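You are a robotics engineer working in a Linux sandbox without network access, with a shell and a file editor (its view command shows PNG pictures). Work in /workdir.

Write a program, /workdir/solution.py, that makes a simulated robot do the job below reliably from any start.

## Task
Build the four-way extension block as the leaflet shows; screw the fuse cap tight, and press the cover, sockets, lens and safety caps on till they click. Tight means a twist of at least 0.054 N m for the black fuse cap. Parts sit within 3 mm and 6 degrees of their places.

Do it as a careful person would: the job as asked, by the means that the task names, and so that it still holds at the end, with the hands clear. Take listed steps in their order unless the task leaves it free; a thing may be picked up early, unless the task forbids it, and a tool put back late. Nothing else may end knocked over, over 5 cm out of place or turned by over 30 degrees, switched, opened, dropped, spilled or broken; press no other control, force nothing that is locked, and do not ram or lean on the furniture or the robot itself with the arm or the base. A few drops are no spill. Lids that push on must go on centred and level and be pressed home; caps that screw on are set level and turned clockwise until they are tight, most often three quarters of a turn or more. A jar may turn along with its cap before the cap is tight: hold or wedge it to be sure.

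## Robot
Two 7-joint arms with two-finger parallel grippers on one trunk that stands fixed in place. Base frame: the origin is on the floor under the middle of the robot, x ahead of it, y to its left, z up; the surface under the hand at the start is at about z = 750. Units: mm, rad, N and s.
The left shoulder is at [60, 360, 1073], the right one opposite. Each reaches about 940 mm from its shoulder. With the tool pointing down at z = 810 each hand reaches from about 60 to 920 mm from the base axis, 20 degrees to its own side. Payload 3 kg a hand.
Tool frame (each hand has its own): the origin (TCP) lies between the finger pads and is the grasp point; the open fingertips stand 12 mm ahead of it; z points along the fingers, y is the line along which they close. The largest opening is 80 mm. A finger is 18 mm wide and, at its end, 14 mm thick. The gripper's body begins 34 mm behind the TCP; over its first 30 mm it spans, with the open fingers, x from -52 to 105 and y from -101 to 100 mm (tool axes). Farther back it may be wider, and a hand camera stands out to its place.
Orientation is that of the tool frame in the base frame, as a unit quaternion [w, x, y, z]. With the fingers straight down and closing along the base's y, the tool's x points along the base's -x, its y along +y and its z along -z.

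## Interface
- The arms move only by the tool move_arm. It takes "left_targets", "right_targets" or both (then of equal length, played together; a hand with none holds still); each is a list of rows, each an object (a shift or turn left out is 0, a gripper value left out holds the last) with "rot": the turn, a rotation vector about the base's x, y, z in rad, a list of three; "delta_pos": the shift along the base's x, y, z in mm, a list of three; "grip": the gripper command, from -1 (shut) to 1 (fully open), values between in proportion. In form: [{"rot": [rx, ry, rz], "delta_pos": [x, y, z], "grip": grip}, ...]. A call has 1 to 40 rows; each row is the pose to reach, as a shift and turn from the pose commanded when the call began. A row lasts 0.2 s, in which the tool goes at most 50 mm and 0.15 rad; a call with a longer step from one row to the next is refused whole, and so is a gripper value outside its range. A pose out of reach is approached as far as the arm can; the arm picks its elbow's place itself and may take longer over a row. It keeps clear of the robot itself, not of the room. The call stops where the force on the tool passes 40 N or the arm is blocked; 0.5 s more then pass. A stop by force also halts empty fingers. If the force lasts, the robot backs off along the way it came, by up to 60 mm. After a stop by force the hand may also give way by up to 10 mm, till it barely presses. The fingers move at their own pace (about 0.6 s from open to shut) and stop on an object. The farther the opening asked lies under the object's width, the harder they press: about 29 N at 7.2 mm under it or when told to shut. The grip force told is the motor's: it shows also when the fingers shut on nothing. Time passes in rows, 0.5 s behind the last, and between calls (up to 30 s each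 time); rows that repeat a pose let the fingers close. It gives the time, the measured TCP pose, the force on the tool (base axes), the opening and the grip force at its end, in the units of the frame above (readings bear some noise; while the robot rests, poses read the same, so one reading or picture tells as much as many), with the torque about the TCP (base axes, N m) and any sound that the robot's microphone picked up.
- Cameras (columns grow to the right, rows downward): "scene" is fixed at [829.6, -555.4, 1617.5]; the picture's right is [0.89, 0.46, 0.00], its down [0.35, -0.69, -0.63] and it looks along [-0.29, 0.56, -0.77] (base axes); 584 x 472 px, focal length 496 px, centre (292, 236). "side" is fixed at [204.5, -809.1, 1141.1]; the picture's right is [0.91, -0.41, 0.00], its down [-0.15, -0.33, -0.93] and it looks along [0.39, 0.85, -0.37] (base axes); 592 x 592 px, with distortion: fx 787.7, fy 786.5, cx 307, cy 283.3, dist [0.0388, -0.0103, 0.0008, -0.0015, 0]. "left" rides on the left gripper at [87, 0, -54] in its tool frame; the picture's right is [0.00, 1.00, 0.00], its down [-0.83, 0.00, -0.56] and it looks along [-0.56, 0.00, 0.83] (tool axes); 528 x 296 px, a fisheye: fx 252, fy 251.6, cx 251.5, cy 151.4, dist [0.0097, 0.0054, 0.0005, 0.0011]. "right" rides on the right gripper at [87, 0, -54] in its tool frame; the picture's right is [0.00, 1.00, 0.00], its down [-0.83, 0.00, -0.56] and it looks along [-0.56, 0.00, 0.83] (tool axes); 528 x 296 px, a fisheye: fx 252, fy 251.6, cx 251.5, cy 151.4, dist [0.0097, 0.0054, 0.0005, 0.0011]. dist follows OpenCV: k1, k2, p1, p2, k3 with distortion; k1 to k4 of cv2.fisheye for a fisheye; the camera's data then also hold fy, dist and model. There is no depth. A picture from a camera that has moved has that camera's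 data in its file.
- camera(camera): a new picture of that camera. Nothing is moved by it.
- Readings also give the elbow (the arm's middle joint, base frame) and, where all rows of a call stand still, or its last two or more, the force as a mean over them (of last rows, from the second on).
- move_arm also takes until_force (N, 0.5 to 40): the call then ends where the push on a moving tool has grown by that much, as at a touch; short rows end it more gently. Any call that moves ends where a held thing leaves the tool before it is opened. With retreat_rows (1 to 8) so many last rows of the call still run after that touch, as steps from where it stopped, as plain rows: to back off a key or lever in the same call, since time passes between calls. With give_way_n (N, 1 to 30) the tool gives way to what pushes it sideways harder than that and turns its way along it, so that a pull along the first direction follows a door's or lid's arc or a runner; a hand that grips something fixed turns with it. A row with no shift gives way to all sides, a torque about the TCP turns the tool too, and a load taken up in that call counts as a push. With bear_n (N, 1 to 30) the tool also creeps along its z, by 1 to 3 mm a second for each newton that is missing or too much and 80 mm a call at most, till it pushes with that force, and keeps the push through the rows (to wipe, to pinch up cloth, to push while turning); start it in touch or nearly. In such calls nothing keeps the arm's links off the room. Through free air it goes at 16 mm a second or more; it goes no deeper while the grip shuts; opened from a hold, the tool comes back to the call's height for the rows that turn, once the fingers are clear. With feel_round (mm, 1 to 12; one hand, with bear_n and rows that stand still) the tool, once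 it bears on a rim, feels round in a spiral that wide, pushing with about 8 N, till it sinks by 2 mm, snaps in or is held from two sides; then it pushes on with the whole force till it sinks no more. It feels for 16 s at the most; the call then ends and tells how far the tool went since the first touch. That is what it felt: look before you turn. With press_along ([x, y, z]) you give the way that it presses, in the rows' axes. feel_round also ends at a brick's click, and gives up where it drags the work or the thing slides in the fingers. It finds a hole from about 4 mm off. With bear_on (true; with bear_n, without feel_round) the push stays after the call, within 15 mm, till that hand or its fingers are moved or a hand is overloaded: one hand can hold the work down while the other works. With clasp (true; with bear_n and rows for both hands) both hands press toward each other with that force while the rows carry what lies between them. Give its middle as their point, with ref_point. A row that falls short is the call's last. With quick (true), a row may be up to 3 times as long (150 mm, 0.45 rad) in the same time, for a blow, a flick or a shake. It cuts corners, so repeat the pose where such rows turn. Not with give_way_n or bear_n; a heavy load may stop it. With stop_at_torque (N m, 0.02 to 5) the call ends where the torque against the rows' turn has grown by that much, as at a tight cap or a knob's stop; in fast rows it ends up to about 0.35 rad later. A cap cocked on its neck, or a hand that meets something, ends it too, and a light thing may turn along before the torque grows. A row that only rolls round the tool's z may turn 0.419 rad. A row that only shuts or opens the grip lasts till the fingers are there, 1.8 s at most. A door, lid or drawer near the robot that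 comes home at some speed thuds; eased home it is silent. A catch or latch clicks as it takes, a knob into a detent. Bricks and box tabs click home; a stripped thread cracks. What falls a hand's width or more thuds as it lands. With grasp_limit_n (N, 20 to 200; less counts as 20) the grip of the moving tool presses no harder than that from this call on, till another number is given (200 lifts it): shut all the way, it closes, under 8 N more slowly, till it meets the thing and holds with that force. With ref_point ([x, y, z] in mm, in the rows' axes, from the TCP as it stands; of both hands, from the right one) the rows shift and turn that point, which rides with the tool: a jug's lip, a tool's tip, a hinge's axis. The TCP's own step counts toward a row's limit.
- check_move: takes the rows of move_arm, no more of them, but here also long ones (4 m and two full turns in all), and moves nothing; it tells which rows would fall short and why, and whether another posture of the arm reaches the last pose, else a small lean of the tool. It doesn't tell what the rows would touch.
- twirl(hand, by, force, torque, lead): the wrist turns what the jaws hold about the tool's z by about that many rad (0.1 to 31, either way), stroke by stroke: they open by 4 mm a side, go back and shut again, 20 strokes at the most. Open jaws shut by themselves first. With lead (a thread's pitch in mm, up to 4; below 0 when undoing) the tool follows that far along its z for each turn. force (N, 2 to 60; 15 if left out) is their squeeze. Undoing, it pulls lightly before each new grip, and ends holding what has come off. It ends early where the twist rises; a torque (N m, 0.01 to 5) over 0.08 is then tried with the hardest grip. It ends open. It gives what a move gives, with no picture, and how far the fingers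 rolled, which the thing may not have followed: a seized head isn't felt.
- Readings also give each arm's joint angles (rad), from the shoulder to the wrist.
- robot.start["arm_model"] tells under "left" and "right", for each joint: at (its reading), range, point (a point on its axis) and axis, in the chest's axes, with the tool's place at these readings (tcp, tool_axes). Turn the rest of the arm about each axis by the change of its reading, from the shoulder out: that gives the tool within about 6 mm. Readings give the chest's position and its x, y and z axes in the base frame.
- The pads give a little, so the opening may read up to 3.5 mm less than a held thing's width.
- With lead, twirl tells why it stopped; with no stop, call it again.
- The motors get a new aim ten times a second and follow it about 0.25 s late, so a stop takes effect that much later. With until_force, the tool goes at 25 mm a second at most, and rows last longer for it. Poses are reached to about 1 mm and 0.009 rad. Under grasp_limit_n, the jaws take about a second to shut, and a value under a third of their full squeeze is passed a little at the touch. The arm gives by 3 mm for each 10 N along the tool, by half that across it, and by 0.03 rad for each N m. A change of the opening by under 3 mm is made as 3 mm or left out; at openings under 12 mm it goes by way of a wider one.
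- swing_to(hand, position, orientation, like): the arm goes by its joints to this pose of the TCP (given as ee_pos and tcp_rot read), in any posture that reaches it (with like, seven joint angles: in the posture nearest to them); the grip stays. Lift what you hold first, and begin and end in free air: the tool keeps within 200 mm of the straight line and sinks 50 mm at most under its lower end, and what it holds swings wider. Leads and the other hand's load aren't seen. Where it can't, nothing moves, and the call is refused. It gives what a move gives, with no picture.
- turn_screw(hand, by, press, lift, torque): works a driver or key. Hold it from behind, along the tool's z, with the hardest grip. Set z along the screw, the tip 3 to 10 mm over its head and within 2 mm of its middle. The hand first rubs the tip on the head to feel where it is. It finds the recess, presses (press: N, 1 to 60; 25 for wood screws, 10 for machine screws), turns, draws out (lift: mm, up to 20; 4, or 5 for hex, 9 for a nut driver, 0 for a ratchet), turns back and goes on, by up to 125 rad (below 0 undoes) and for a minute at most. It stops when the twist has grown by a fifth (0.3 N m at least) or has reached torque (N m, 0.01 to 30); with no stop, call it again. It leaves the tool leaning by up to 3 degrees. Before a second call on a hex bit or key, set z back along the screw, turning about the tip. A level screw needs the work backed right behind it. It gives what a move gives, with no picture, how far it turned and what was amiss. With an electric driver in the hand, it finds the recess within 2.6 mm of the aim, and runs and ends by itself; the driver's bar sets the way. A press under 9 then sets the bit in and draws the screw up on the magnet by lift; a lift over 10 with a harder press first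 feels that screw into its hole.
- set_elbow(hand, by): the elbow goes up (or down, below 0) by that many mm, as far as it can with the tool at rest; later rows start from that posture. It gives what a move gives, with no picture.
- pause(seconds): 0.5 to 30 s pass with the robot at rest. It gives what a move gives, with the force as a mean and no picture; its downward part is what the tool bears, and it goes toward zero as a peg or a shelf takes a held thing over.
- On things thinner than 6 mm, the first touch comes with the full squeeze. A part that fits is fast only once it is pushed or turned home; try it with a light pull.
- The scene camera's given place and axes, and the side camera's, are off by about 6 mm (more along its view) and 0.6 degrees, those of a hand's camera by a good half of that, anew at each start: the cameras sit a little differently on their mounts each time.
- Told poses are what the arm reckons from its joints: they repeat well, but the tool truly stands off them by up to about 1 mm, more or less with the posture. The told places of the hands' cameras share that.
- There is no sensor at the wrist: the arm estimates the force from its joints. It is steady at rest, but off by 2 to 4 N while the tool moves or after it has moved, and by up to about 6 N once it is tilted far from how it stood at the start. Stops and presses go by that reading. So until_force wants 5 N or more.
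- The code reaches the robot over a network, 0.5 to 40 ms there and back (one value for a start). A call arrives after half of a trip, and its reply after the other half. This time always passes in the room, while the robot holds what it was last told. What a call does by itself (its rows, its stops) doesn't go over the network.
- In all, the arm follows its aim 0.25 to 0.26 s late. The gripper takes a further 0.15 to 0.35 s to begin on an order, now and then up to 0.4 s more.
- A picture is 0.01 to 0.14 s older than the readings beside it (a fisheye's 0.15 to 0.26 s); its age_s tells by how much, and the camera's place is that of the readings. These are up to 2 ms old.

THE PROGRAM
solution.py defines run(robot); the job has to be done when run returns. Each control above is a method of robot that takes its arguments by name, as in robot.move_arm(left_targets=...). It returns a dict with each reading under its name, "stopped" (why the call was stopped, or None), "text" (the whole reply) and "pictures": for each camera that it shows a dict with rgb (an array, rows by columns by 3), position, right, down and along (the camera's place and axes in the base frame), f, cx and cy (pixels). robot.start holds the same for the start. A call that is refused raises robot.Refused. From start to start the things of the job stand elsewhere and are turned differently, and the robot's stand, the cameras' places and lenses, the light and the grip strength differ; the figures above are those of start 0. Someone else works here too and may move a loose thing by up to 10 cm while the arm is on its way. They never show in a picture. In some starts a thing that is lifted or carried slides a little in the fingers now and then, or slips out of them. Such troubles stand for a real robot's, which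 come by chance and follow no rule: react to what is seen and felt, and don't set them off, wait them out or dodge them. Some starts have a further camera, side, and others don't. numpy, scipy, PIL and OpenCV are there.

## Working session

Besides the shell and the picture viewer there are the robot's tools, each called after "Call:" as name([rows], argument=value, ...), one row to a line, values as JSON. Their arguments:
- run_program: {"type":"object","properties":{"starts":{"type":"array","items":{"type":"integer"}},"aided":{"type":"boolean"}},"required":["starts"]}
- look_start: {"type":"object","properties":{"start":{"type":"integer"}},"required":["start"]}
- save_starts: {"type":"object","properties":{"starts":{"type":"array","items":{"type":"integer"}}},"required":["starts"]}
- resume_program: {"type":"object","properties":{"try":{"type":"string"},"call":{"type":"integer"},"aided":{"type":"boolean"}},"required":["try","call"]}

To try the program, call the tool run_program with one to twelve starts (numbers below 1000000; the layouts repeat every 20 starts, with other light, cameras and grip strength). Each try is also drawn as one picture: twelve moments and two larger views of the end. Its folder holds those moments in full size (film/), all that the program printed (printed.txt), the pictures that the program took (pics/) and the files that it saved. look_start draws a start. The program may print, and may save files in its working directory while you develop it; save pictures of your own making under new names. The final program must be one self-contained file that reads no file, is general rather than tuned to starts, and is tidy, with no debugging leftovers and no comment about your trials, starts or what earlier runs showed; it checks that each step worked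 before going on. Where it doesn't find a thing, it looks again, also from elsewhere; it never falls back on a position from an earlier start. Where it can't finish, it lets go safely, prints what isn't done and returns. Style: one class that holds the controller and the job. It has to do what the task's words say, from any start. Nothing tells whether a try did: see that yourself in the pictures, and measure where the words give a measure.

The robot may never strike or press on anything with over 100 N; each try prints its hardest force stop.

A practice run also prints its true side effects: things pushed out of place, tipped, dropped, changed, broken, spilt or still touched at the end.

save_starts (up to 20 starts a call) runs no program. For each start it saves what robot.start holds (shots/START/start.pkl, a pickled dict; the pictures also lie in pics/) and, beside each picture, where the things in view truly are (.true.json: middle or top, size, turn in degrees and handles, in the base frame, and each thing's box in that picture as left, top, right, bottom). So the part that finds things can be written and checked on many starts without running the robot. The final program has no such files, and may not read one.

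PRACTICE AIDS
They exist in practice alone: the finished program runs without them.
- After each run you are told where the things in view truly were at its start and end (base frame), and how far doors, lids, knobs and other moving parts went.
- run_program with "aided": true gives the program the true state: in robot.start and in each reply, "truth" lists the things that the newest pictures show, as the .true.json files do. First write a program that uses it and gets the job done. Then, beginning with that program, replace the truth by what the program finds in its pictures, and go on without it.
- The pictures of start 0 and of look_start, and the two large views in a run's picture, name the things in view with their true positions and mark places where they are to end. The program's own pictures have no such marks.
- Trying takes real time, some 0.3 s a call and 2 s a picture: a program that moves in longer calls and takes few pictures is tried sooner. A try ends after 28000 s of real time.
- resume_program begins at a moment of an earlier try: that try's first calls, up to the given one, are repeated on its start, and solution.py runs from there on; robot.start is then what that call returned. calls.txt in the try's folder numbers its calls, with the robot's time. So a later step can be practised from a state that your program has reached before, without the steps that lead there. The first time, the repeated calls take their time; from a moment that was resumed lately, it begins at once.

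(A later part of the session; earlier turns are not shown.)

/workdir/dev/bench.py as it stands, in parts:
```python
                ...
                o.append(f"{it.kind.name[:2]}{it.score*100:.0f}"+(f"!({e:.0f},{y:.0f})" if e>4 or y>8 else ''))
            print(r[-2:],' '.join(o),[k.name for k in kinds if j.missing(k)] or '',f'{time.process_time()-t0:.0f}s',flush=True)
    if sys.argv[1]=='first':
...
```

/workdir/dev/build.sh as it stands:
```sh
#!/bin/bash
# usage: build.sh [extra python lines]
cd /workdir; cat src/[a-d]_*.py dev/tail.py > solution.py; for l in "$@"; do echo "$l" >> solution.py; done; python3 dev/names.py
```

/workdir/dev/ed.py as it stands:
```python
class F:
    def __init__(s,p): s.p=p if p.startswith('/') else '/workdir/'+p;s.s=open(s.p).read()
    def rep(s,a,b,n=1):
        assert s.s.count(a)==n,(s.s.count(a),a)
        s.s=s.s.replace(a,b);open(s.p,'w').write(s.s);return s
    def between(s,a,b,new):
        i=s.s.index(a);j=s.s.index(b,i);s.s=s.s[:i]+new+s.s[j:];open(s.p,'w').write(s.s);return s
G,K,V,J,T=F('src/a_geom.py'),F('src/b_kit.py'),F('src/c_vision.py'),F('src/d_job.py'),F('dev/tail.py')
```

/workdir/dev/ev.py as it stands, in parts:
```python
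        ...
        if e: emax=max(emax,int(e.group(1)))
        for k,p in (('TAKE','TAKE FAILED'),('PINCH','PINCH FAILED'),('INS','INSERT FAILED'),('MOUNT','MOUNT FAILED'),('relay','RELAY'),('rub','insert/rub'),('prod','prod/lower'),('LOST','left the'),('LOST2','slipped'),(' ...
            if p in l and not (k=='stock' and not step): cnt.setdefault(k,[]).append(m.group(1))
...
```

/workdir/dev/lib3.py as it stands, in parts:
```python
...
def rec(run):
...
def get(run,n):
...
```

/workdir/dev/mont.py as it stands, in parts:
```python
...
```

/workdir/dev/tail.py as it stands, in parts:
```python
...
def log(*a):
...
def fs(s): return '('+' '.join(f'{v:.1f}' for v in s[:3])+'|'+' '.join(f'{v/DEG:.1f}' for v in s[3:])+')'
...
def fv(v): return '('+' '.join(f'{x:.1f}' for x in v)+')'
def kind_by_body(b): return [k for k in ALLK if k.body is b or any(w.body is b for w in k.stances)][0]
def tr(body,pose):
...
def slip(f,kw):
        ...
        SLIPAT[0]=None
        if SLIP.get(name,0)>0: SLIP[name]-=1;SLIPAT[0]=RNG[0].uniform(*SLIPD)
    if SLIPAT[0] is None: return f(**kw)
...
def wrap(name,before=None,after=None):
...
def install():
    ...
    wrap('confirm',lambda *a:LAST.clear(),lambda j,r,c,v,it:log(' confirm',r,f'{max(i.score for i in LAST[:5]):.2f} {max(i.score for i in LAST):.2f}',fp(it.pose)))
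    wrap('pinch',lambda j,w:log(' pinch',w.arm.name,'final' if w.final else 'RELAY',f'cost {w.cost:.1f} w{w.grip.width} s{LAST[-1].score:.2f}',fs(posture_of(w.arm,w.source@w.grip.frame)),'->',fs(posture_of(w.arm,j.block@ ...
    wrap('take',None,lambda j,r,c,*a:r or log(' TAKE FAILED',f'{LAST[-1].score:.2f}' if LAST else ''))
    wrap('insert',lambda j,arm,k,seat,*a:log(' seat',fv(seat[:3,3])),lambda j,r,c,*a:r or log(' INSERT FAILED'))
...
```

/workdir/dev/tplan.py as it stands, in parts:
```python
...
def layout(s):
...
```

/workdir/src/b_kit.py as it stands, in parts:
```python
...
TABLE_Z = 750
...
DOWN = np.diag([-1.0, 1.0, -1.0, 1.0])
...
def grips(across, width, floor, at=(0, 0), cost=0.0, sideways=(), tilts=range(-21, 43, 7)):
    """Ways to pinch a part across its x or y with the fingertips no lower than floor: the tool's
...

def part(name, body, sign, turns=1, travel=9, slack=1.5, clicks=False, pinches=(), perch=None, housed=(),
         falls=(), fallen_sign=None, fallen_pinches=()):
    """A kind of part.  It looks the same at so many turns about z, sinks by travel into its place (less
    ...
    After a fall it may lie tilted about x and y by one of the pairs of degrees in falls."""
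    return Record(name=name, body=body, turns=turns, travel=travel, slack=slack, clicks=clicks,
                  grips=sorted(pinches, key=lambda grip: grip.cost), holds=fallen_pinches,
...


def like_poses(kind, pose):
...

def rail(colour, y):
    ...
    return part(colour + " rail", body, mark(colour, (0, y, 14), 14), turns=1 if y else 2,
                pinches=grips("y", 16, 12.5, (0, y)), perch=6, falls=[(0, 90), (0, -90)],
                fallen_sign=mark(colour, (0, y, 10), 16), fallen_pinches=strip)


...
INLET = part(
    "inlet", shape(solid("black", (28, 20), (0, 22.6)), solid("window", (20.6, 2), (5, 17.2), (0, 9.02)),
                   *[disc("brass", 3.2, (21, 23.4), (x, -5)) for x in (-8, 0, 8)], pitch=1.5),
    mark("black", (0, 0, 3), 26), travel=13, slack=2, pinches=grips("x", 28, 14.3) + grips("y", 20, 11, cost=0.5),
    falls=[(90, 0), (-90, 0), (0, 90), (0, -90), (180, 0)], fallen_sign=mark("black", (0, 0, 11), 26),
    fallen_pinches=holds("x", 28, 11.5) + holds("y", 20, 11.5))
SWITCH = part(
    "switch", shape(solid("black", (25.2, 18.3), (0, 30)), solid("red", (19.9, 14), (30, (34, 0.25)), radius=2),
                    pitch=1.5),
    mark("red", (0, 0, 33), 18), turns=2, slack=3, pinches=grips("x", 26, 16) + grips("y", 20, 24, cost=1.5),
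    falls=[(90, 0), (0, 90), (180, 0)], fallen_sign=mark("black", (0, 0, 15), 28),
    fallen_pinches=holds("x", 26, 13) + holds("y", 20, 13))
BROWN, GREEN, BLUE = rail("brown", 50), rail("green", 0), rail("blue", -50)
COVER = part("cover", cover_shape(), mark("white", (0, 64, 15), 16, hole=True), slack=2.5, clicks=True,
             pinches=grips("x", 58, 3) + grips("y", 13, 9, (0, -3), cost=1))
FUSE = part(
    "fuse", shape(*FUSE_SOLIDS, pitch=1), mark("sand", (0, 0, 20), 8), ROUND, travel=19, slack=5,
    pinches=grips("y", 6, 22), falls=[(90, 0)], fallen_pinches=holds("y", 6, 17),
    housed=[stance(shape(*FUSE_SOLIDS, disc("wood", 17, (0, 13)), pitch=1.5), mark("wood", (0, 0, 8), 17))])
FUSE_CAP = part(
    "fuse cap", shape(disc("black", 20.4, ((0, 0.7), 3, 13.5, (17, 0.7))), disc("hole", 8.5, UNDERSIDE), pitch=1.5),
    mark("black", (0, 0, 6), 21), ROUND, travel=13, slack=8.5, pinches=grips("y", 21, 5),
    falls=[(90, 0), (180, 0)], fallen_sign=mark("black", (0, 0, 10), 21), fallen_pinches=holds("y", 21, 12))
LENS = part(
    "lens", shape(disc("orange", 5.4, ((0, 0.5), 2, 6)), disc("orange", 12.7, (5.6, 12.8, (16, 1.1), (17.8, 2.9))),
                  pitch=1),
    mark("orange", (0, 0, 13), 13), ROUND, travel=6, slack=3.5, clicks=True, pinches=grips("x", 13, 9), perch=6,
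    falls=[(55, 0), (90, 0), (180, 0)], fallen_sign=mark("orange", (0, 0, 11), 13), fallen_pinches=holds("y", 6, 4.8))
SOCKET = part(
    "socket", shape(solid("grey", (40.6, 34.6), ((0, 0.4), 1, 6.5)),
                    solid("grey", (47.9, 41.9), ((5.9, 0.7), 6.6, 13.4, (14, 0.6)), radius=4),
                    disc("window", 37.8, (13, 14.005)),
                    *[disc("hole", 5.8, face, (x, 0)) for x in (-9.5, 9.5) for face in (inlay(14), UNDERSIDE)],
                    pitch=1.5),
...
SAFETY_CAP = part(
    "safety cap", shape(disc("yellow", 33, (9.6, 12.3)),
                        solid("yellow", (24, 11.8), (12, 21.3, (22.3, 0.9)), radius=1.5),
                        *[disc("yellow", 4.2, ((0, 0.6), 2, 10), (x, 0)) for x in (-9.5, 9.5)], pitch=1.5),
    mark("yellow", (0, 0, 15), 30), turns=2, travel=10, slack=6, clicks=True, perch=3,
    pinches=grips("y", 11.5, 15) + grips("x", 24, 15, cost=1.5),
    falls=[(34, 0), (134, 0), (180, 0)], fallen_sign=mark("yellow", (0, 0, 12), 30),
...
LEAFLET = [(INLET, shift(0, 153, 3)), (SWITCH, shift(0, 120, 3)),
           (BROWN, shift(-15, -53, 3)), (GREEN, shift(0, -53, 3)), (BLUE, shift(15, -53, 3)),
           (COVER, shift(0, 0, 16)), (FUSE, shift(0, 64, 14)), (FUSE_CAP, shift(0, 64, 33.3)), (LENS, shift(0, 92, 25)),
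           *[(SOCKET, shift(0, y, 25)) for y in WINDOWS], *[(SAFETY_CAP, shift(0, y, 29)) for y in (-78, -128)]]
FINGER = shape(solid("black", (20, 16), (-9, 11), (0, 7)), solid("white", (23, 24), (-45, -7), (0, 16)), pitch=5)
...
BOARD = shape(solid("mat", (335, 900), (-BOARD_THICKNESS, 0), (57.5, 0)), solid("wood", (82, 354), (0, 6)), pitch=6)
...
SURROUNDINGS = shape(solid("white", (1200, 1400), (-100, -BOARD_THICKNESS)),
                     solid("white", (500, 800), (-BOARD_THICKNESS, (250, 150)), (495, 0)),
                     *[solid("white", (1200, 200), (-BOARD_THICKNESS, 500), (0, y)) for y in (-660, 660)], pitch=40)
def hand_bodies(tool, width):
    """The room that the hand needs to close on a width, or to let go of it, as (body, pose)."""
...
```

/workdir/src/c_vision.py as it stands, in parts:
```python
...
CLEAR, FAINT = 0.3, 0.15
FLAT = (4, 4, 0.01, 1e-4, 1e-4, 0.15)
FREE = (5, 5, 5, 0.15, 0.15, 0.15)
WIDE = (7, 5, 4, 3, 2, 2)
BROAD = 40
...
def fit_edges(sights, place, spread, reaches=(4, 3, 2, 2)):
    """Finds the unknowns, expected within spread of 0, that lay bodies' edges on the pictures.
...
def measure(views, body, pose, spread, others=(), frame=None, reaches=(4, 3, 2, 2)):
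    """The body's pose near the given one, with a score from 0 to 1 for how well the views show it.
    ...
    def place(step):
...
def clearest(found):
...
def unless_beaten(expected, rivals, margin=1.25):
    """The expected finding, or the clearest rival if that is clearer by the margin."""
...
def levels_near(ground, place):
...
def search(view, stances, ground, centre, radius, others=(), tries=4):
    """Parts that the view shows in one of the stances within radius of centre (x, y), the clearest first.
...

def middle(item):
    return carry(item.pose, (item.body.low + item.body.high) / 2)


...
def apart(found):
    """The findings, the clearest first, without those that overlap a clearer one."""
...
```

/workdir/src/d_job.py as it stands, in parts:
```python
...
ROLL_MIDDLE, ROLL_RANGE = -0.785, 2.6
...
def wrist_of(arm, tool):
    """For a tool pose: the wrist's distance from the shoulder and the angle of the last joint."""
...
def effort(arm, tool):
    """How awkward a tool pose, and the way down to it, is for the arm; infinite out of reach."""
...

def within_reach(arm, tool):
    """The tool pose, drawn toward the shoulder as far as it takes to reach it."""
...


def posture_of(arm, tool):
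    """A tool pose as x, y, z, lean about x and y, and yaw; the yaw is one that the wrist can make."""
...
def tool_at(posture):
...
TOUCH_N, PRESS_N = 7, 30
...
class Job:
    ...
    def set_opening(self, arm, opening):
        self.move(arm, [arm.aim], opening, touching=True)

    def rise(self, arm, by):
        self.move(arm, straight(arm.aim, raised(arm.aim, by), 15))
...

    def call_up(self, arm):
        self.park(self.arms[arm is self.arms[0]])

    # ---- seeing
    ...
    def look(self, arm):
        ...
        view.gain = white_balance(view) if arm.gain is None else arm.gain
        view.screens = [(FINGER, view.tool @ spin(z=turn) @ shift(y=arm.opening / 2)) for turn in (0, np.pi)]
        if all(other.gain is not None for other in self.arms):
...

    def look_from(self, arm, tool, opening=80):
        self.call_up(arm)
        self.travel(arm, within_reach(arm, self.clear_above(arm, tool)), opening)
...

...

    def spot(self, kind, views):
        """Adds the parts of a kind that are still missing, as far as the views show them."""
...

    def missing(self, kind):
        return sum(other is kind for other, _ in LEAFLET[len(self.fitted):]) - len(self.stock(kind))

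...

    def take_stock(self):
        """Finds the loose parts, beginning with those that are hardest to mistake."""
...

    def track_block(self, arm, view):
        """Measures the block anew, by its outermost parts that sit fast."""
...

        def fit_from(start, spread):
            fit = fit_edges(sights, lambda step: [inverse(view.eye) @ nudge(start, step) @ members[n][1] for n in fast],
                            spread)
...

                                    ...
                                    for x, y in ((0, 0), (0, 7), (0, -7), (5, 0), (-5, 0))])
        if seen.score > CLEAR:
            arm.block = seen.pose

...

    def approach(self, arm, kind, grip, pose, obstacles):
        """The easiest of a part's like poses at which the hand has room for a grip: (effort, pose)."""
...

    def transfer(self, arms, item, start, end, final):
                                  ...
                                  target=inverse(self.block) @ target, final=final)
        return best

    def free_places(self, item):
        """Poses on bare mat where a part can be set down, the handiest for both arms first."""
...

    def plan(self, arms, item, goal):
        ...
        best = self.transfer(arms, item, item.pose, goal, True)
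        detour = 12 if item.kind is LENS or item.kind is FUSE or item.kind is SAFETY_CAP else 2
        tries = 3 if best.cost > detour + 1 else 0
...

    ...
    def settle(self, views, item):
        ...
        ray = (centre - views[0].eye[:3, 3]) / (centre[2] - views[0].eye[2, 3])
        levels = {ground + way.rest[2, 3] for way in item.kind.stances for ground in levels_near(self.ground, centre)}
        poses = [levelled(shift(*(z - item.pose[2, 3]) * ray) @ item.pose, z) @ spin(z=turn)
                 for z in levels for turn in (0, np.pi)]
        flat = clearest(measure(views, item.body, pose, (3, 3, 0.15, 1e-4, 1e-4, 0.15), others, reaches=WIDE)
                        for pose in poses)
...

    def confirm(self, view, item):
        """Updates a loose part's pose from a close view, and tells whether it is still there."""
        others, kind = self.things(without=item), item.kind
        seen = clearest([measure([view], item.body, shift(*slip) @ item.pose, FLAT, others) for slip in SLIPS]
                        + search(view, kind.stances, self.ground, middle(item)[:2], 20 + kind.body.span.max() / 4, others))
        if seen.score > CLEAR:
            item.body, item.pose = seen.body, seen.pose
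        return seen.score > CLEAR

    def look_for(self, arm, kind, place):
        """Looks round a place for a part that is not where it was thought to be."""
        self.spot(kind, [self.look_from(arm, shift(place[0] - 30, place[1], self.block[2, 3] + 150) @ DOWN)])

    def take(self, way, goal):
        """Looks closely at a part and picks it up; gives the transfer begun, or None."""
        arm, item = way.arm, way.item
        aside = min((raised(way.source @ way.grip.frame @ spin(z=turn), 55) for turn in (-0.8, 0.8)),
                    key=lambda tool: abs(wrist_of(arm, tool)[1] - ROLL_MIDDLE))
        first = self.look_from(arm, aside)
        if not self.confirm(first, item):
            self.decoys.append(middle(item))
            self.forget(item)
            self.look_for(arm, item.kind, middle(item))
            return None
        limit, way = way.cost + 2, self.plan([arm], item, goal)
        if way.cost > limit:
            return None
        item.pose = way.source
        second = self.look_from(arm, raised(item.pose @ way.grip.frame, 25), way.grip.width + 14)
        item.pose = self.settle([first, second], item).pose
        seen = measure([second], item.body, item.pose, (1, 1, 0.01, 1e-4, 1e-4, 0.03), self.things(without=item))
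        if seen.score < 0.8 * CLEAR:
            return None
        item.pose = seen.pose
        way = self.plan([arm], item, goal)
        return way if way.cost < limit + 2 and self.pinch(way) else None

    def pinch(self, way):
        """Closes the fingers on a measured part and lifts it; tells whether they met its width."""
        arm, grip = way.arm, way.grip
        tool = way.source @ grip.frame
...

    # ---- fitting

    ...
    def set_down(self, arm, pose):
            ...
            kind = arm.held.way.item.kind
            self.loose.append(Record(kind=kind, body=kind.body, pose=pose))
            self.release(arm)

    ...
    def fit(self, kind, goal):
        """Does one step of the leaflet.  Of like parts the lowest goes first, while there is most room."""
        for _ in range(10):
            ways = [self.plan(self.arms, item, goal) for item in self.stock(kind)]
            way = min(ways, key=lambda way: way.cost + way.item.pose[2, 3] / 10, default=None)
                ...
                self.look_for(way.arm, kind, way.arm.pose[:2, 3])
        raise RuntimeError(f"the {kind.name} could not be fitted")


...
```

```bash
cd /workdir/dev; export OMP_NUM_THREADS=1; cat > q.py <<'E'
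from lib3 import *
import lib3
for r in ('start83','start77'):
    o=[]
    for n in sorted(rec(r)['views']):
        v,j,arm=get(r,n)
        if 'line_up' not in v.who or not arm.held: continue
        L=[];f0=lib3.fit_edges
        lib3.fit_edges=lambda *a,**k:(L.append(f0(*a,**k)),L[-1])[1]
        j.track_block(arm,v);lib3.fit_edges=f0
        o.append(f"{kind_by_body(arm.held.body).name[:3]}{L[0].support:.0f}/{min(l.support for l in L):.0f}")
    print(r,*o)
E
python3 q.py
```

```text
start83 inl192/175 inl164/153 swi213/189 swi203/173 bro607/585 bro610/584 gre660/547 gre580/556 blu547/531 blu476/453 cov325/266 cov316/180 cov0/0 cov0/0 cov0/0 fus360/274 fus352/268 fus132/130 fus350/269 fus315/237 len180/167 len174/167 soc288/275 soc252/244 soc512/509 soc460/417 soc313/313 soc381/368 soc347/317 soc324/279 saf920/907 saf864/829 saf802/752 saf705/687
start77 inl203/180 inl141/126 swi223/187 swi183/150 bro611/582 bro616/584 gre579/555 gre598/574 blu575/553 blu488/457 cov0/0 cov0/0 fus362/275 fus343/278 fus263/227 fus255/246 len197/193 len183/160 soc294/280 soc258/249 soc501/489 soc465/450 soc321/320 soc399/392 soc370/313 soc348/295 saf915/894 saf870/855 saf793/762 saf704/688
```

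```bash
cd /workdir/dev; export OMP_NUM_THREADS=1; cat > e_.py <<'E'
from ed import *
J.between('''        def fit_from(start, spread):
            fit = fit_edges(sights, lambda step: [inverse(view.eye) @ nudge(start''','        if seen.score > CLEAR:\n            arm.block','''        def fit_from(start, spread, support=20):
            fit = fit_edges(sights, lambda step: [back @ nudge(start, step) @ members[n][1] for n in fast], spread)
            return Record(pose=nudge(start, fit.unknowns), score=fit.quality * min(1, fit.support / support),
                          support=max(fit.support, support))

        flat, back = levelled(arm.block, arm.home[2, 3]), inverse(view.eye)
        seen = clearest(fit_from(start, (1, 1, 0.2, 1e-4, 1e-4, 0.005)) for start in (flat, arm.home))
        seen = unless_beaten(seen, [fit_from(shift(x, y, 1) @ flat, (3, 3, 1.5, 0.01, 0.03, 0.015), seen.support)
                                    for x, y in ((0, 0), (0, 7), (0, -7), (5, 0), (-5, 0))])
''')
J.rep('''        self.move(arm, [arm.aim], opening, touching=True)

    def rise''','''        if not self.move(arm, [arm.aim], opening, touching=True):
            self.move(arm, [arm.aim], opening, touching=True)

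    def rise''')
J.between('    def spot(self','    def missing(','''    def spot(self, kind, views, fallen=False):
        """Adds the parts of a kind that are still missing, as far as the views show them."""
        stances = kind.stances + kind.falls if fallen else kind.stances
        found = [item for view in views
                 for item in search(view, stances, self.ground, carry(view.tool, (-35, 0, 0))[:2], 210, self.things(),
                                    tries=8 if kind is SOCKET else 2)]
        for item in found:
            item.kind = kind
            item.score *= 0.7 ** self.doubts(item)
        for item in apart(found)[:self.missing(kind)]:
            if not fallen or self.examine(item):
                self.loose.append(item)
            else:
                self.decoys.append(middle(item))

    def doubts(self, item):
        """How often a closer look at this place has shown nothing."""
        return sum(length(middle(item) - place) < 15 for place in self.decoys)

    def examine(self, item):
        """Finds how a part that may have fallen lies, from views all round; tells whether it is there."""
        kind, centre, others = item.kind, middle(item), self.things()
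        arm = min(self.arms, key=lambda arm: length(arm.shoulder - centre))
        yaw = np.arctan2(*(centre - arm.shoulder)[1::-1]) + arm.side * ROLL_MIDDLE
        views = [self.look_from(arm, shift(*centre) @ shift(z=45) @ spin(z=yaw + arm.side * turn) @ DOWN)
                 for turn in (-2, 0, 2)]
        guesses = [guess for view in views for way in kind.stances + kind.falls
                   for guess in search(view, [way], self.ground, centre[:2], 25 + kind.body.span.max() / 4, others, 2)]
        lying, leaning = ([measure(views, guess.body, guess.pose, spread, others, reaches=WIDE) for guess in guesses]
                          for spread in (FLAT, ASKEW))
        found = [seen for seen in lying + leaning if seen.score > 0.8 * CLEAR]
        for seen in lying:
            seen.score *= 1.15
        if found:
            seen = max(found, key=lambda seen: seen.score * seen.support ** 0.5)
            item.body, item.pose = seen.body, seen.pose
        return bool(found)

''')
V.rep('WIDE = (','ASKEW = (5, 5, 5, 0.3, 0.3, 0.3)\nWIDE = (')
J.between('    def take_stock(self','    def track_block(','''    def take_stock(self, lost=None):
        """Finds the loose parts, beginning with those that are hardest to mistake."""
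        views, self.loose = list(self.survey()), []
        for kind in (COVER, SWITCH, GREEN, BLUE, BROWN, SAFETY_CAP, SOCKET, LENS, INLET, FUSE_CAP, FUSE):
            if self.missing(kind) and kind is not lost:
                self.spot(kind, views)
        if lost:
            self.spot(lost, views, fallen=True)

''')
J.between('    def approach(self','    def free_places(','''    def obstacles(self, item):
        return [(BOARD, self.block), (SURROUNDINGS, self.block), *self.things(without=item)]

    def transfer(self, arms, item, start, end, final, also=()):
        """The cheapest way to take a part from one pose, also clear of some bodies there, to another."""
        obstacles, best = self.obstacles(item), Record(cost=np.inf, arm=None, item=item)
        for grip, arm in itertools.product(item.kind.grips, arms):
            straight_on = grip.aside < 7 and (grip.frame[2, 2] < -0.999 or item.kind is not FUSE_CAP)
            if grip.cost >= best.cost or final and not straight_on:
                continue
            taking, source = approach(arm, item.kind, grip, start, [*also, *obstacles])
            if grip.cost + taking < best.cost:
                leaving, target = approach(arm, item.kind, grip, end, obstacles)
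                if grip.cost + taking + leaving < best.cost:
                    best = Record(cost=grip.cost + taking + leaving, arm=arm, item=item, grip=grip, source=source,
                                  target=inverse(self.block) @ target, final=final, onward=None)
        return best

    def rescue(self, arms, item, goal):
        """A way to pick up a fallen part and pass it to the other hand, which takes it the right way up."""
        kind, obstacles, options = item.kind, self.obstacles(item), []
        for hold, source, arm in itertools.product(kind.holds, like_poses(kind, item.pose), arms):
            tool = source @ hold.frame
            if tool[2, 2] < -0.68:
                cost = hold.cost + effort(arm, tool) + 6 * (1 + tool[2, 2]) + 4 * abs(tool[2, 1])
                options.append(Record(cost=20 + cost, arm=arm, item=item, grip=hold, source=source, final=False))
        places = list(itertools.islice(self.free_places(item), 0, 9, 3))
        for way in sorted(options, key=lambda way: way.cost):
            if way.cost == np.inf or not has_room(way.source @ way.grip.frame, way.grip.width, obstacles):
                continue
            offers = [shift(*MEETING) @ spin(x=way.arm.side * np.pi / 2) @ spin(z=n * np.pi / 4) @ way.grip.frame
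                      for n in range(8)]
            way.offer = min(offers, key=lambda tool: effort(way.arm, tool) + tool[2, 2])
            for end in [goal] if kind.tippy else places:
                way.onward = self.transfer([self.other(way.arm)], item, way.offer @ inverse(way.grip.frame), end,
                                           kind.tippy, hand_bodies(way.offer, way.grip.width))
                if way.onward.arm:
                    return way
        return Record(cost=np.inf, arm=None, item=item)

''')
J.rep('''def within_reach(''','''def has_room(tool, width, obstacles):
    return not any(collide(*pair) for pair in itertools.product(obstacles, hand_bodies(tool, width)))


def approach(arm, kind, grip, pose, obstacles):
    """The easiest of a part's like poses at which the hand has room for a grip: (effort, pose)."""
    poses = like_poses(kind, pose)
    for cost, n in sorted((effort(arm, like @ grip.frame), n) for n, like in enumerate(poses)):
        if cost < np.inf and has_room(poses[n] @ grip.frame, grip.width, obstacles):
            return cost, poses[n]
    return np.inf, None


def within_reach(''')
J.rep('detour = 12 if item.kind is LENS or item.kind is FUSE or item.kind is SAFETY_CAP else 2','detour = 12 if item.kind.tippy else 2')
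J.rep('''                break
        return best
''','''                break
        return best if best.cost < np.inf else self.rescue(arms, item, goal)
''')
J.rep('''    def call_up(self, arm):
        self.park(self.arms[arm is self.arms[0]])
''','''    def other(self, arm):
        return self.arms[arm is self.arms[0]]
''')
J.rep('self.call_up(arm)','self.park(self.other(arm))')
J.rep('SLIPS = ','MEETING = 500, 0, TABLE_Z + 240\nSLIPS = ')
J.between('''        levels = {ground + way.rest''','''        flat = clearest(''','''        poses = [levelled(shift(*(z + way.rest[2, 3] - item.pose[2, 3]) * ray) @ item.pose @ inverse(way.rest), z)
                 @ spin(z=turn) @ way.rest
                 for way in stances_near(item) for z in levels_near(self.ground, centre) for turn in (0, np.pi)]
''')
V.rep('def middle(item):','''def stances_near(item):
    """The stances that come nearest to how a loose part is tilted."""
    ways = item.kind.stances + item.kind.falls
    upness = [(item.pose @ inverse(way.rest))[2, 2] for way in ways]
    return [way for way, up in zip(ways, upness) if up > max(upness) - 1e-3]


def middle(item):''')
J.between('    def confirm(self','    # ---- fitting','''    def confirm(self, view, item):
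        """Updates a loose part's pose from a close view, and tells whether it is still there."""
        others, radius = self.things(without=item), 20 + item.body.span.max() / 4
        seen = clearest([measure([view], item.body, shift(*slip) @ item.pose, FLAT, others) for slip in SLIPS]
                        + search(view, stances_near(item), self.ground, middle(item)[:2], radius, others))
        if seen.score > 0.8 * CLEAR:
            item.body, item.pose = seen.body, seen.pose
        return seen.score > 0.8 * CLEAR

    def look_for(self, arm, kind, place):
        """Looks round a place for a part that is not where it was thought to be."""
        view = self.look_from(arm, shift(place[0] - 30, place[1], self.block[2, 3] + 150) @ DOWN)
        self.spot(kind, [view], fallen=True)

    def take(self, way, goal):
        """Looks closely at a part and picks it up; gives the transfer begun, or None."""
        arm, item = way.arm, way.item
        above = raised(tool_at(posture_of(arm, way.source @ way.grip.frame)), 55)
        asides = sorted((above @ spin(z=turn) for turn in (-0.8, 0.8)),
                        key=lambda tool: abs(wrist_of(arm, tool)[1] - ROLL_MIDDLE))
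        first = self.look_from(arm, asides[self.doubts(item) % 2])
        if not self.confirm(first, item):
            self.decoys.append(middle(item))
            self.forget(item)
            return None
        limit, way = way.cost + 2, self.plan([arm], item, goal)
        if way.cost > limit:
            return None
        second = self.look_from(arm, raised(way.source @ way.grip.frame, 25), way.grip.width + 14)
        item.pose = self.settle([first, second], item).pose
        seen = measure([second], item.body, item.pose, (1, 1, 0.01, 1e-4, 1e-4, 0.03), self.things(without=item))
        if seen.score < FAINT:
            return None
        item.pose = seen.pose
        way = self.plan([arm], item, goal)
        return way if way.cost < limit + 2 and self.pinch(way) else None

    def pinch(self, way):
        """Lowers the fingers round a measured part and lifts it; tells whether they got it."""
        arm, tool = way.arm, way.source @ way.grip.frame
        if not self.travel(arm, raised(tool, 22), way.grip.width + 9) or self.lower(arm, tool, TOUCH_N, 4) > 2.5:
            self.rise(arm, 30)
            self.take_stock(way.item.kind)
            return False
        self.grasp(way, tool)
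        self.forget(way.item)
        self.rise(arm, 25)
        return arm.held is not None

    def grasp(self, way, tool):
        """Closes the fingers near a tool pose; they stay shut only where they meet the part's width."""
        arm, grip = way.arm, way.grip
        self.set_opening(arm, 0)
        if abs(arm.opening - grip.width + 0.7) > min(2.5, grip.width / 2):
            self.set_opening(arm, max(arm.opening, grip.width) + 8)
            return
        offset = step_between(np.eye(4), inverse(arm.pose) @ tool) * (1, 0, 1, 0, 1, 0)
        pose = nudge(np.eye(4), offset) @ inverse(grip.frame)
        arm.held = Record(body=way.item.kind.body, pose=pose, gripped=pose, way=way, opening=arm.opening)

    def hand_over(self, way):
        """Passes a part from the hand that picked it up to the other one; gives the onward transfer, or None."""
        giver, onward, taker = way.arm, way.onward, way.onward.arm
        self.bring(giver, way.offer)
        if not giver.held:
            return None
        frame = way.grip.frame @ inverse(way.offer) @ onward.source @ onward.grip.frame
        pose = giver.pose @ giver.held.pose
        if self.travel(taker, pose @ frame @ shift(z=-90), onward.grip.width + 14):
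            self.move(taker, straight(taker.aim, pose @ frame @ shift(z=-28), 20))
            view = self.look(taker)
            seen = measure([view], way.item.kind.body, pose, (1, 1, 1, 0.02, 0.02, 0.02), fingers_of(giver, giver.pose))
            tool = (seen.pose if seen.score > CLEAR else pose) @ frame
            self.lower(taker, tool, TOUCH_N, 4)
            self.grasp(onward, tool)
        leaver = giver if taker.held else taker
        leaver.held = None
        self.set_opening(leaver, max(leaver.opening + 8, 13))
        self.move(leaver, straight(leaver.aim, leaver.aim @ shift(z=-80), 20))
        self.park(leaver)
        if taker.held:
            onward.source = next(self.free_places(way.item), way.source)
            return onward
        self.set_down(giver, way.source)
        return None

''')
J.rep('view.screens = [(FINGER, view.tool @ spin(z=turn) @ shift(y=arm.opening / 2)) for turn in (0, np.pi)]','view.screens = fingers_of(arm, view.tool)')
J.rep('def has_room(','''def fingers_of(arm, tool):
    return [(FINGER, tool @ spin(z=turn) @ shift(y=arm.opening / 2)) for turn in (0, np.pi)]


def has_room(''')
J.rep('''            self.loose.append(Record(kind=kind, body=kind.body, pose=pose))
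            self.release(arm)''','''            self.loose += [] if kind.tippy else [Record(kind=kind, body=kind.body, pose=pose)]
            self.release(arm)''')
J.between('        for _ in range(10):\n            ways','        raise RuntimeError(f"the {kind.name} could','''        for _ in range(12):
            ways = [self.plan(self.arms, item, goal) for item in self.stock(kind)]
            first = min(ways, key=lambda way: way.cost + way.item.pose[2, 3] / 10, default=None)
            if first is None or first.arm is None:
                self.take_stock(kind)
                continue
            way = self.take(first, goal)
            if way and way.onward:
                way = self.hand_over(way)
            if way and not way.final:
                self.set_down(way.arm, self.block @ way.target)
            elif way and self.mount(way):
                self.fitted.append((kind, goal))
                return
            if self.missing(kind):
                self.look_for((way or first).arm, kind)
''')
J.between('    def look_for(','        self.spot(kind, [view]','''    def look_for(self, arm, kind):
        """Looks round under a hand for a part that is not where it was thought to be."""
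        view = self.look_from(arm, shift(*arm.pose[:2, 3] - (30, 0), self.block[2, 3] + 150) @ DOWN)
''')
J.rep('above = raised(tool_at(posture_of(arm, way.source @ way.grip.frame)), 55)','above = raised(way.source @ way.grip.frame, 55)')
K.rep('''perch=None, housed=(),
         falls=()''','''perch=None, housed=(),
         tippy=False, falls=()''')
K.rep('slack=slack, clicks=clicks,','slack=slack, clicks=clicks, tippy=tippy,')
K.rep('pinches=grips("y", 6, 22), falls','pinches=grips("y", 6, 22), tippy=True, falls')
K.rep('''pinches=grips("x", 13, 9), perch=6,
    falls=[(55, 0), (90, 0), (180, 0)], fallen_sign''','''perch=6,
    pinches=grips("x", 13, 9, sideways=(4,)), tippy=True, falls=[(55, 0), (90, 0), (180, 0)],
    fallen_sign''')
K.rep('grips("x", 24, 15, cost=1.5),','grips("x", 24, 15, cost=1.5), tippy=True,')
T.rep("""'final' if w.final else 'RELAY'""","""'final' if w.final else 'RESCUE' if w.onward else 'RELAY'""")
T.rep("j.block@w.target@w.grip.frame)),tr","w.offer if w.onward else j.block@w.target@w.grip.frame)),tr")
T.rep("    wrap('take',None","""    wrap('examine',None,lambda j,r,c,it:log(' EXAMINE',r,it.kind.name,f'tilt {np.arccos(np.clip(it.pose[2,2],-1,1))/DEG:.0f}',fv(middle(it)),tr(it.body,it.pose)))
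    wrap('hand_over',lambda j,w:log(' handover',f'w{w.onward.grip.width} cost {w.onward.cost:.1f}',fs(posture_of(w.onward.arm,w.onward.source@w.onward.grip.frame))),lambda j,r,c,w:r or log(' HANDOVER FAILED'))
    wrap('take',None""")
T.rep("if SLIP.get(name,0)>0:","if SLIP.get(name,0)>0 and not arm.held.way.onward:")
E
python3 e_.py; sed -i "s/('relay','RELAY')/('relay','RELAY'),('rescue','RESCUE'),('HAND','HANDOVER FAILED'),('exam','EXAMINE True'),('EXAM','EXAMINE False')/" ev.py; ./build.sh; cat > fp.py <<'E'
from lib3 import *
from tplan import layout
import lib3
rng=np.random.default_rng(int(sys.argv[1]))
for n,(kind,goal) in enumerate(LEAFLET):
    if n in(4,10,11,12,14) or sys.argv[2:] and kind.name.replace(' ','_') not in sys.argv[2:]: continue
    o=[]
    for way in kind.falls:
        j=layout(int(rng.integers(20)))
        for k,g in LEAFLET[:n+1]: j.forget(j.stock(k)[0])
        j.fitted=LEAFLET[:n]
        while True:
            pose=j.block@shift(rng.uniform(-90,130),rng.uniform(200,380)*(1 if n<7 else -1))@spin(z=rng.uniform(0,6.3))@way.rest
            if not any(collide((kind.body,raised(pose,.1)),t) for t in j.things()): break
        it=Record(kind=kind,body=kind.body,pose=pose);j.loose.append(it);t0=time.process_time()
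        w=j.plan(j.arms,it,goal);tl=lambda p:round(np.arccos(np.clip(-p[2,2],-1,1))/DEG)
        o.append(f"{180-tl(way.rest)}:"+('NONE' if not w.arm else f"{w.arm.name[0]} w{w.grip.width} c{w.cost:.1f} t{tl(w.source@w.grip.frame)}"+(f" > w{w.onward.grip.width} c{w.onward.cost:.1f}" if w.onward else ' direct' if w.final else ' relay'))+f' {time.process_time()-t0:.0f}s')
    print(kind.name,' | '.join(o),flush=True)
E
(timeout 500 python3 fp.py 0 >/tmp/a.txt 2>&1 & timeout 500 python3 fp.py 1 > /tmp/b.txt 2>&1; wait); cat /tmp/a.txt /tmp/b.txt
```

```text
inlet 90:NONE 0s | 90:l w28 c20.6 t0 > w28 c0.5 0s | 90:l w20 c20.7 t15 > w28 c0.5 1s | 90:l w20 c22.1 t30 > w20 c1.7 0s | 180:l w20 c20.2 t0 > w28 c0.6 0s
switch 90:l w26 c20.6 t0 > w26 c3.1 0s | 90:l w20 c20.4 t0 > w20 c4.6 0s | 180:l w26 c20.3 t0 > w26 c0.5 0s
brown rail 90:l w3 c20.4 t0 > w16 c3.1 0s | 90:l w3 c20.4 t0 > w16 c0.6 0s
green rail 90:l w3 c20.4 t0 > w16 c2.8 0s | 90:l w3 c20.4 t0 > w16 c2.8 0s
cover 
fuse 90:l w6 c21.3 t0 > w6 c1.9 2s
fuse cap 90:r w21 c21.3 t15 > w21 c0.4 6s | 180:r w21 c20.3 t0 > w21 c0.6 1s
lens 55:NONE 10s | 90:r w6 c20.9 t0 > w13 c0.5 6s | 180:r w6 c20.2 t0 > w13 c0.4 7s
socket 180:r w48 c20.2 t0 > w42 c0.6 2s
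safety cap 34:l w24 c2.8 t20 direct 0s | 134:r w23.5 c20.4 t1 > w11.5 c0.5 0s | 180:r w23.5 c20.2 t0 > w11.5 c0.5 0s
inlet 90:NONE 0s | 90:l w28 c20.8 t0 > w28 c0.5 1s | 90:l w20 c20.8 t15 > w20 c1.7 0s | 90:l w20 c20.9 t15 > w20 c1.5 0s | 180:l w20 c20.2 t0 > w28 c0.6 0s
switch 90:l w26 c21.5 t15 > w26 c0.9 1s | 90:l w20 c20.5 t0 > w20 c2.1 0s | 180:l w26 c20.3 t0 > w26 c0.5 0s
brown rail 90:l w3 c20.3 t0 > w16 c3.1 0s | 90:l w3 c20.3 t0 > w16 c0.6 0s
green rail 90:l w3 c20.2 t0 > w16 c2.8 0s | 90:l w3 c20.3 t0 > w16 c2.8 0s
cover 
fuse 90:l w6 c21.2 t0 > w6 c1.8 3s
fuse cap 90:NONE 1s | 180:r w21 c20.2 t0 > w21 c0.5 3s
lens 55:r w13 c1.3 t48 direct 0s | 90:NONE 8s | 180:r w6 c20.3 t0 > w13 c0.5 4s
socket 180:r w48 c20.2 t0 > w42 c0.6 3s
safety cap 34:r w24 c2.2 t34 direct 0s | 134:r w23.5 c20.3 t1 > w11.5 c0.5 1s | 180:r w23.5 c20.4 t0 > w11.5 c0.6 0s
```

```bash
cd /workdir && ls && wc -l src/* dev/*.py && cat src/a_geom.py
```

```text
dev
pics
runs
shots
solution.py
src
start0
tmp
   182 src/a_geom.py
   178 src/b_kit.py
   302 src/c_vision.py
   703 src/d_job.py
    51 dev/bench.py
    46 dev/cam.py
    24 dev/drops.py
    36 dev/e1.py
    28 dev/e2.py
    23 dev/e3.py
   282 dev/e_.py
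     8 dev/ed.py
    20 dev/ev.py
    44 dev/exp_head.py
    23 dev/exp_mech.py
    18 dev/fp.py
    17 dev/fx.py
    37 dev/geo.py
    39 dev/geofit.py
    28 dev/gf.py
    38 dev/lib.py
    31 dev/lib2.py
    29 dev/lib3.py
    12 dev/mont.py
     8 dev/names.py
    65 dev/parts0.py
    12 dev/q.py
    23 dev/samp.py
     9 dev/sh.py
    17 dev/summ.py
     6 dev/t1.py
    13 dev/t2.py
    18 dev/t3.py
    20 dev/t4.py
    16 dev/t5.py
    19 dev/t6.py
    11 dev/t7.py
     6 dev/t8.py
   140 dev/tail.py
    16 dev/th.py
    30 dev/tplan.py
    21 dev/x1.py
    32 dev/x2.py
    24 dev/x3.py
  2705 total
"""Builds the four-way extension block in the order of its leaflet.

Every part is a small set of convex solids.  The hand cameras find a part by its colour and
measure its pose by fitting the solids' edges to the picture: on the table, in the fingers and
once more in its place.  Poses are 4 x 4 matrices; units are mm, rad, N and s.
"""
import contextlib
import itertools
from types import SimpleNamespace as Record

import cv2
import numpy as np
from scipy.spatial import ConvexHull
from scipy.spatial.transform import Rotation

DEG = np.pi / 180


# ---------------------------------------------------------------------------------- poses

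def shift(x=0.0, y=0.0, z=0.0):
    pose = np.eye(4)
    pose[:3, 3] = x, y, z
    return pose


def spin(x=0.0, y=0.0, z=0.0):
    pose = np.eye(4)
    pose[:3, :3] = cv2.Rodrigues(np.array([x, y, z], float))[0]
    return pose


def inverse(pose):
    return np.linalg.inv(pose)


def carry(pose, points):
    return np.asarray(points, float) @ pose[:3, :3].T + pose[:3, 3]


def nudge(pose, step):
    """The pose shifted by step[:3] and turned by step[3:] about its origin, in the outer axes."""
    moved = spin(*step[3:]) @ pose
    moved[:3, 3] = pose[:3, 3] + step[:3]
    return moved


def step_between(start, end):
    """The step for which nudge(start, step) is end."""
    turn = Rotation.from_matrix(end[:3, :3] @ start[:3, :3].T).as_rotvec()
    return np.r_[end[:3, 3] - start[:3, 3], turn]


def raised(pose, by):
    return shift(z=by) @ pose


def levelled(pose, z):
    return shift(*pose[:2, 3], z) @ spin(z=np.arctan2(pose[1, 0], pose[0, 0]))


def straight(start, end, stride=40.0):
    """Poses from start (left out) to end, in steps that a row can make."""
    step = step_between(start, end)
    count = int(max(length(step[:3]) / stride, length(step[3:]) / 0.14)) + 1
    return [nudge(start, step * (n + 1) / count) for n in range(count)]


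def wrapped(angle, around=0.0):
    return (angle - around + np.pi) % (2 * np.pi) - np.pi + around


def length(vectors):
    return np.linalg.norm(vectors, axis=-1)


def unit(vectors):
    return vectors / np.maximum(length(vectors), 1e-9)[..., None]


def dot(first, second):
    return (first * second).sum(-1)


# --------------------------------------------------------------------------------- shapes

def solid(colour, size, levels, at=(0, 0), radius=0.0):
    """A convex solid over a rounded rectangle; a level is a height or a (height, inset) pair."""
    count = 1 if radius == 0 else 7 if radius > 4.5 else 4
    corners = []
    for level in levels:
        z, inset = level if isinstance(level, tuple) else (level, 0.0)
        bend = max(radius - inset, 0.0)
        for quarter, signs in enumerate(((1, 1), (-1, 1), (-1, -1), (1, -1))):
            middle = np.add(at, np.multiply(signs, np.divide(size, 2) - inset - bend))
            for angle in (quarter + np.linspace(0, 1, count)) * np.pi / 2:
                corners.append([*(middle + bend * np.array([np.cos(angle), np.sin(angle)])), z])
    return Record(colour=colour, hull=ConvexHull(np.array(corners)), round=2 * radius == max(size) and not any(at))


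def disc(colour, diameter, levels, at=(0, 0)):
    return solid(colour, (diameter, diameter), levels, at, diameter / 2)


def inlay(z):
    """The levels of a marking or hole in a face at height z."""
    return z - 1.0, z + 0.02


def shape(*solids, pitch=2.0):
    """Solids with sample points on their edges and faces."""
    edges, faces, planes = [], [], []
    for item in solids:
        hull, colour = item.hull, COLOUR_NAMES.index(item.colour)
        triangles, normals = hull.points[hull.simplices], hull.equations[:, :3]
        planes.append(np.unique(hull.equations.round(5) + 0.0, axis=0))
        for a, k in itertools.product(range(len(triangles)), range(3)):
            b = hull.neighbors[a, k]
            if b < a or normals[a] @ normals[b] > 0.9999:
                continue
            start, end = np.delete(triangles[a], k, axis=0)
            along, span = unit(end - start), length(end - start)
            inward = [np.cross(along, np.cross(triangles[f].mean(0) - start, along)) for f in (a, b)]
            count = max(1, round(span / pitch))
            edges += [np.r_[start + (end - start) * (i + 0.5) / count, along, normals[a], normals[b],
                            unit(inward[0]), unit(inward[1]), span / count / pitch, colour]
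                      for i in range(count)]
        sides = triangles[:, 1:] - triangles[:, :1]
        area = np.cumsum(length(np.cross(sides[:, 0], sides[:, 1])) / 2)
        index = np.arange(max(4, int(area[-1] / (2 * pitch) ** 2))) + 0.5
        which = np.searchsorted(area, index / len(index) * area[-1])
        mix = index[:, None] * [0.7549, 0.5698] % 1
        mix = np.where(mix.sum(1, keepdims=True) > 1, 1 - mix, mix)
        points = triangles[which, 0] + (mix[:, :, None] * sides[which]).sum(1)
        faces.append(np.c_[points, normals[which], np.full(len(index), colour)])
    edges, faces = np.array(edges), np.vstack(faces)
    body = Record(points=edges[:, :3], tangents=edges[:, 3:6], normals=edges[:, 6:12].reshape(-1, 2, 3),
                  inward=edges[:, 12:18].reshape(-1, 2, 3), weights=edges[:, 18],
                  colours=edges[:, 19].astype(int), planes=np.vstack(planes),
                  starts=np.cumsum([0] + [len(p) for p in planes[:-1]]),
                  corners=np.vstack([s.hull.points[s.hull.vertices] for s in solids]))
    body.low, body.high = body.corners.min(0), body.corners.max(0)
    body.span = body.high - body.low
    body.round = all(item.round for item in solids)
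    body.faces = faces[gap_to(body, faces[:, :3] + 0.01 * faces[:, 3:6]) > 0]
    return body


def gap_to(body, points):
    """How far points (in the body's frame) lie outside the body, at least; below 0 inside it."""
    heights = points @ body.planes[:, :3].T + body.planes[:, 3]
    return np.maximum.reduceat(heights, body.starts, axis=1).min(1)


def collide(first, second):
    """Whether two bodies, each given as (body, pose), cut into each other."""
    for (body, pose), (other, other_pose) in ((first, second), (second, first)):
        points = carry(inverse(pose) @ other_pose, other.points)
        points = points[((points > body.low) & (points < body.high)).all(1)]
        if len(points) and gap_to(body, points).min() < 0:
            return True
    return False


def misfit(body, pose, other_pose):
    """How far the body's corners lie apart at two poses, at most."""
    return length(carry(pose, body.corners) - carry(other_pose, body.corners)).max()


def hidden(body, pose, points):
    """Which points the body hides from an eye at the origin."""
    back = inverse(pose)
    near = carry(back, points - 0.35 * unit(points))
    height = near @ body.planes[:, :3].T + body.planes[:, 3] + 0.03
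    rate = (back[:3, 3] - near) @ body.planes[:, :3].T
    rate[np.abs(rate) < 1e-9] = 1e-9
    crossing = -height / rate
    enter = np.maximum.reduceat(np.where(rate < 0, crossing, 0), body.starts, axis=1)
    leave = np.minimum.reduceat(np.where(rate > 0, crossing, 1), body.starts, axis=1)
    return (np.maximum(enter, 0) < np.minimum(leave, 1)).any(1)
```

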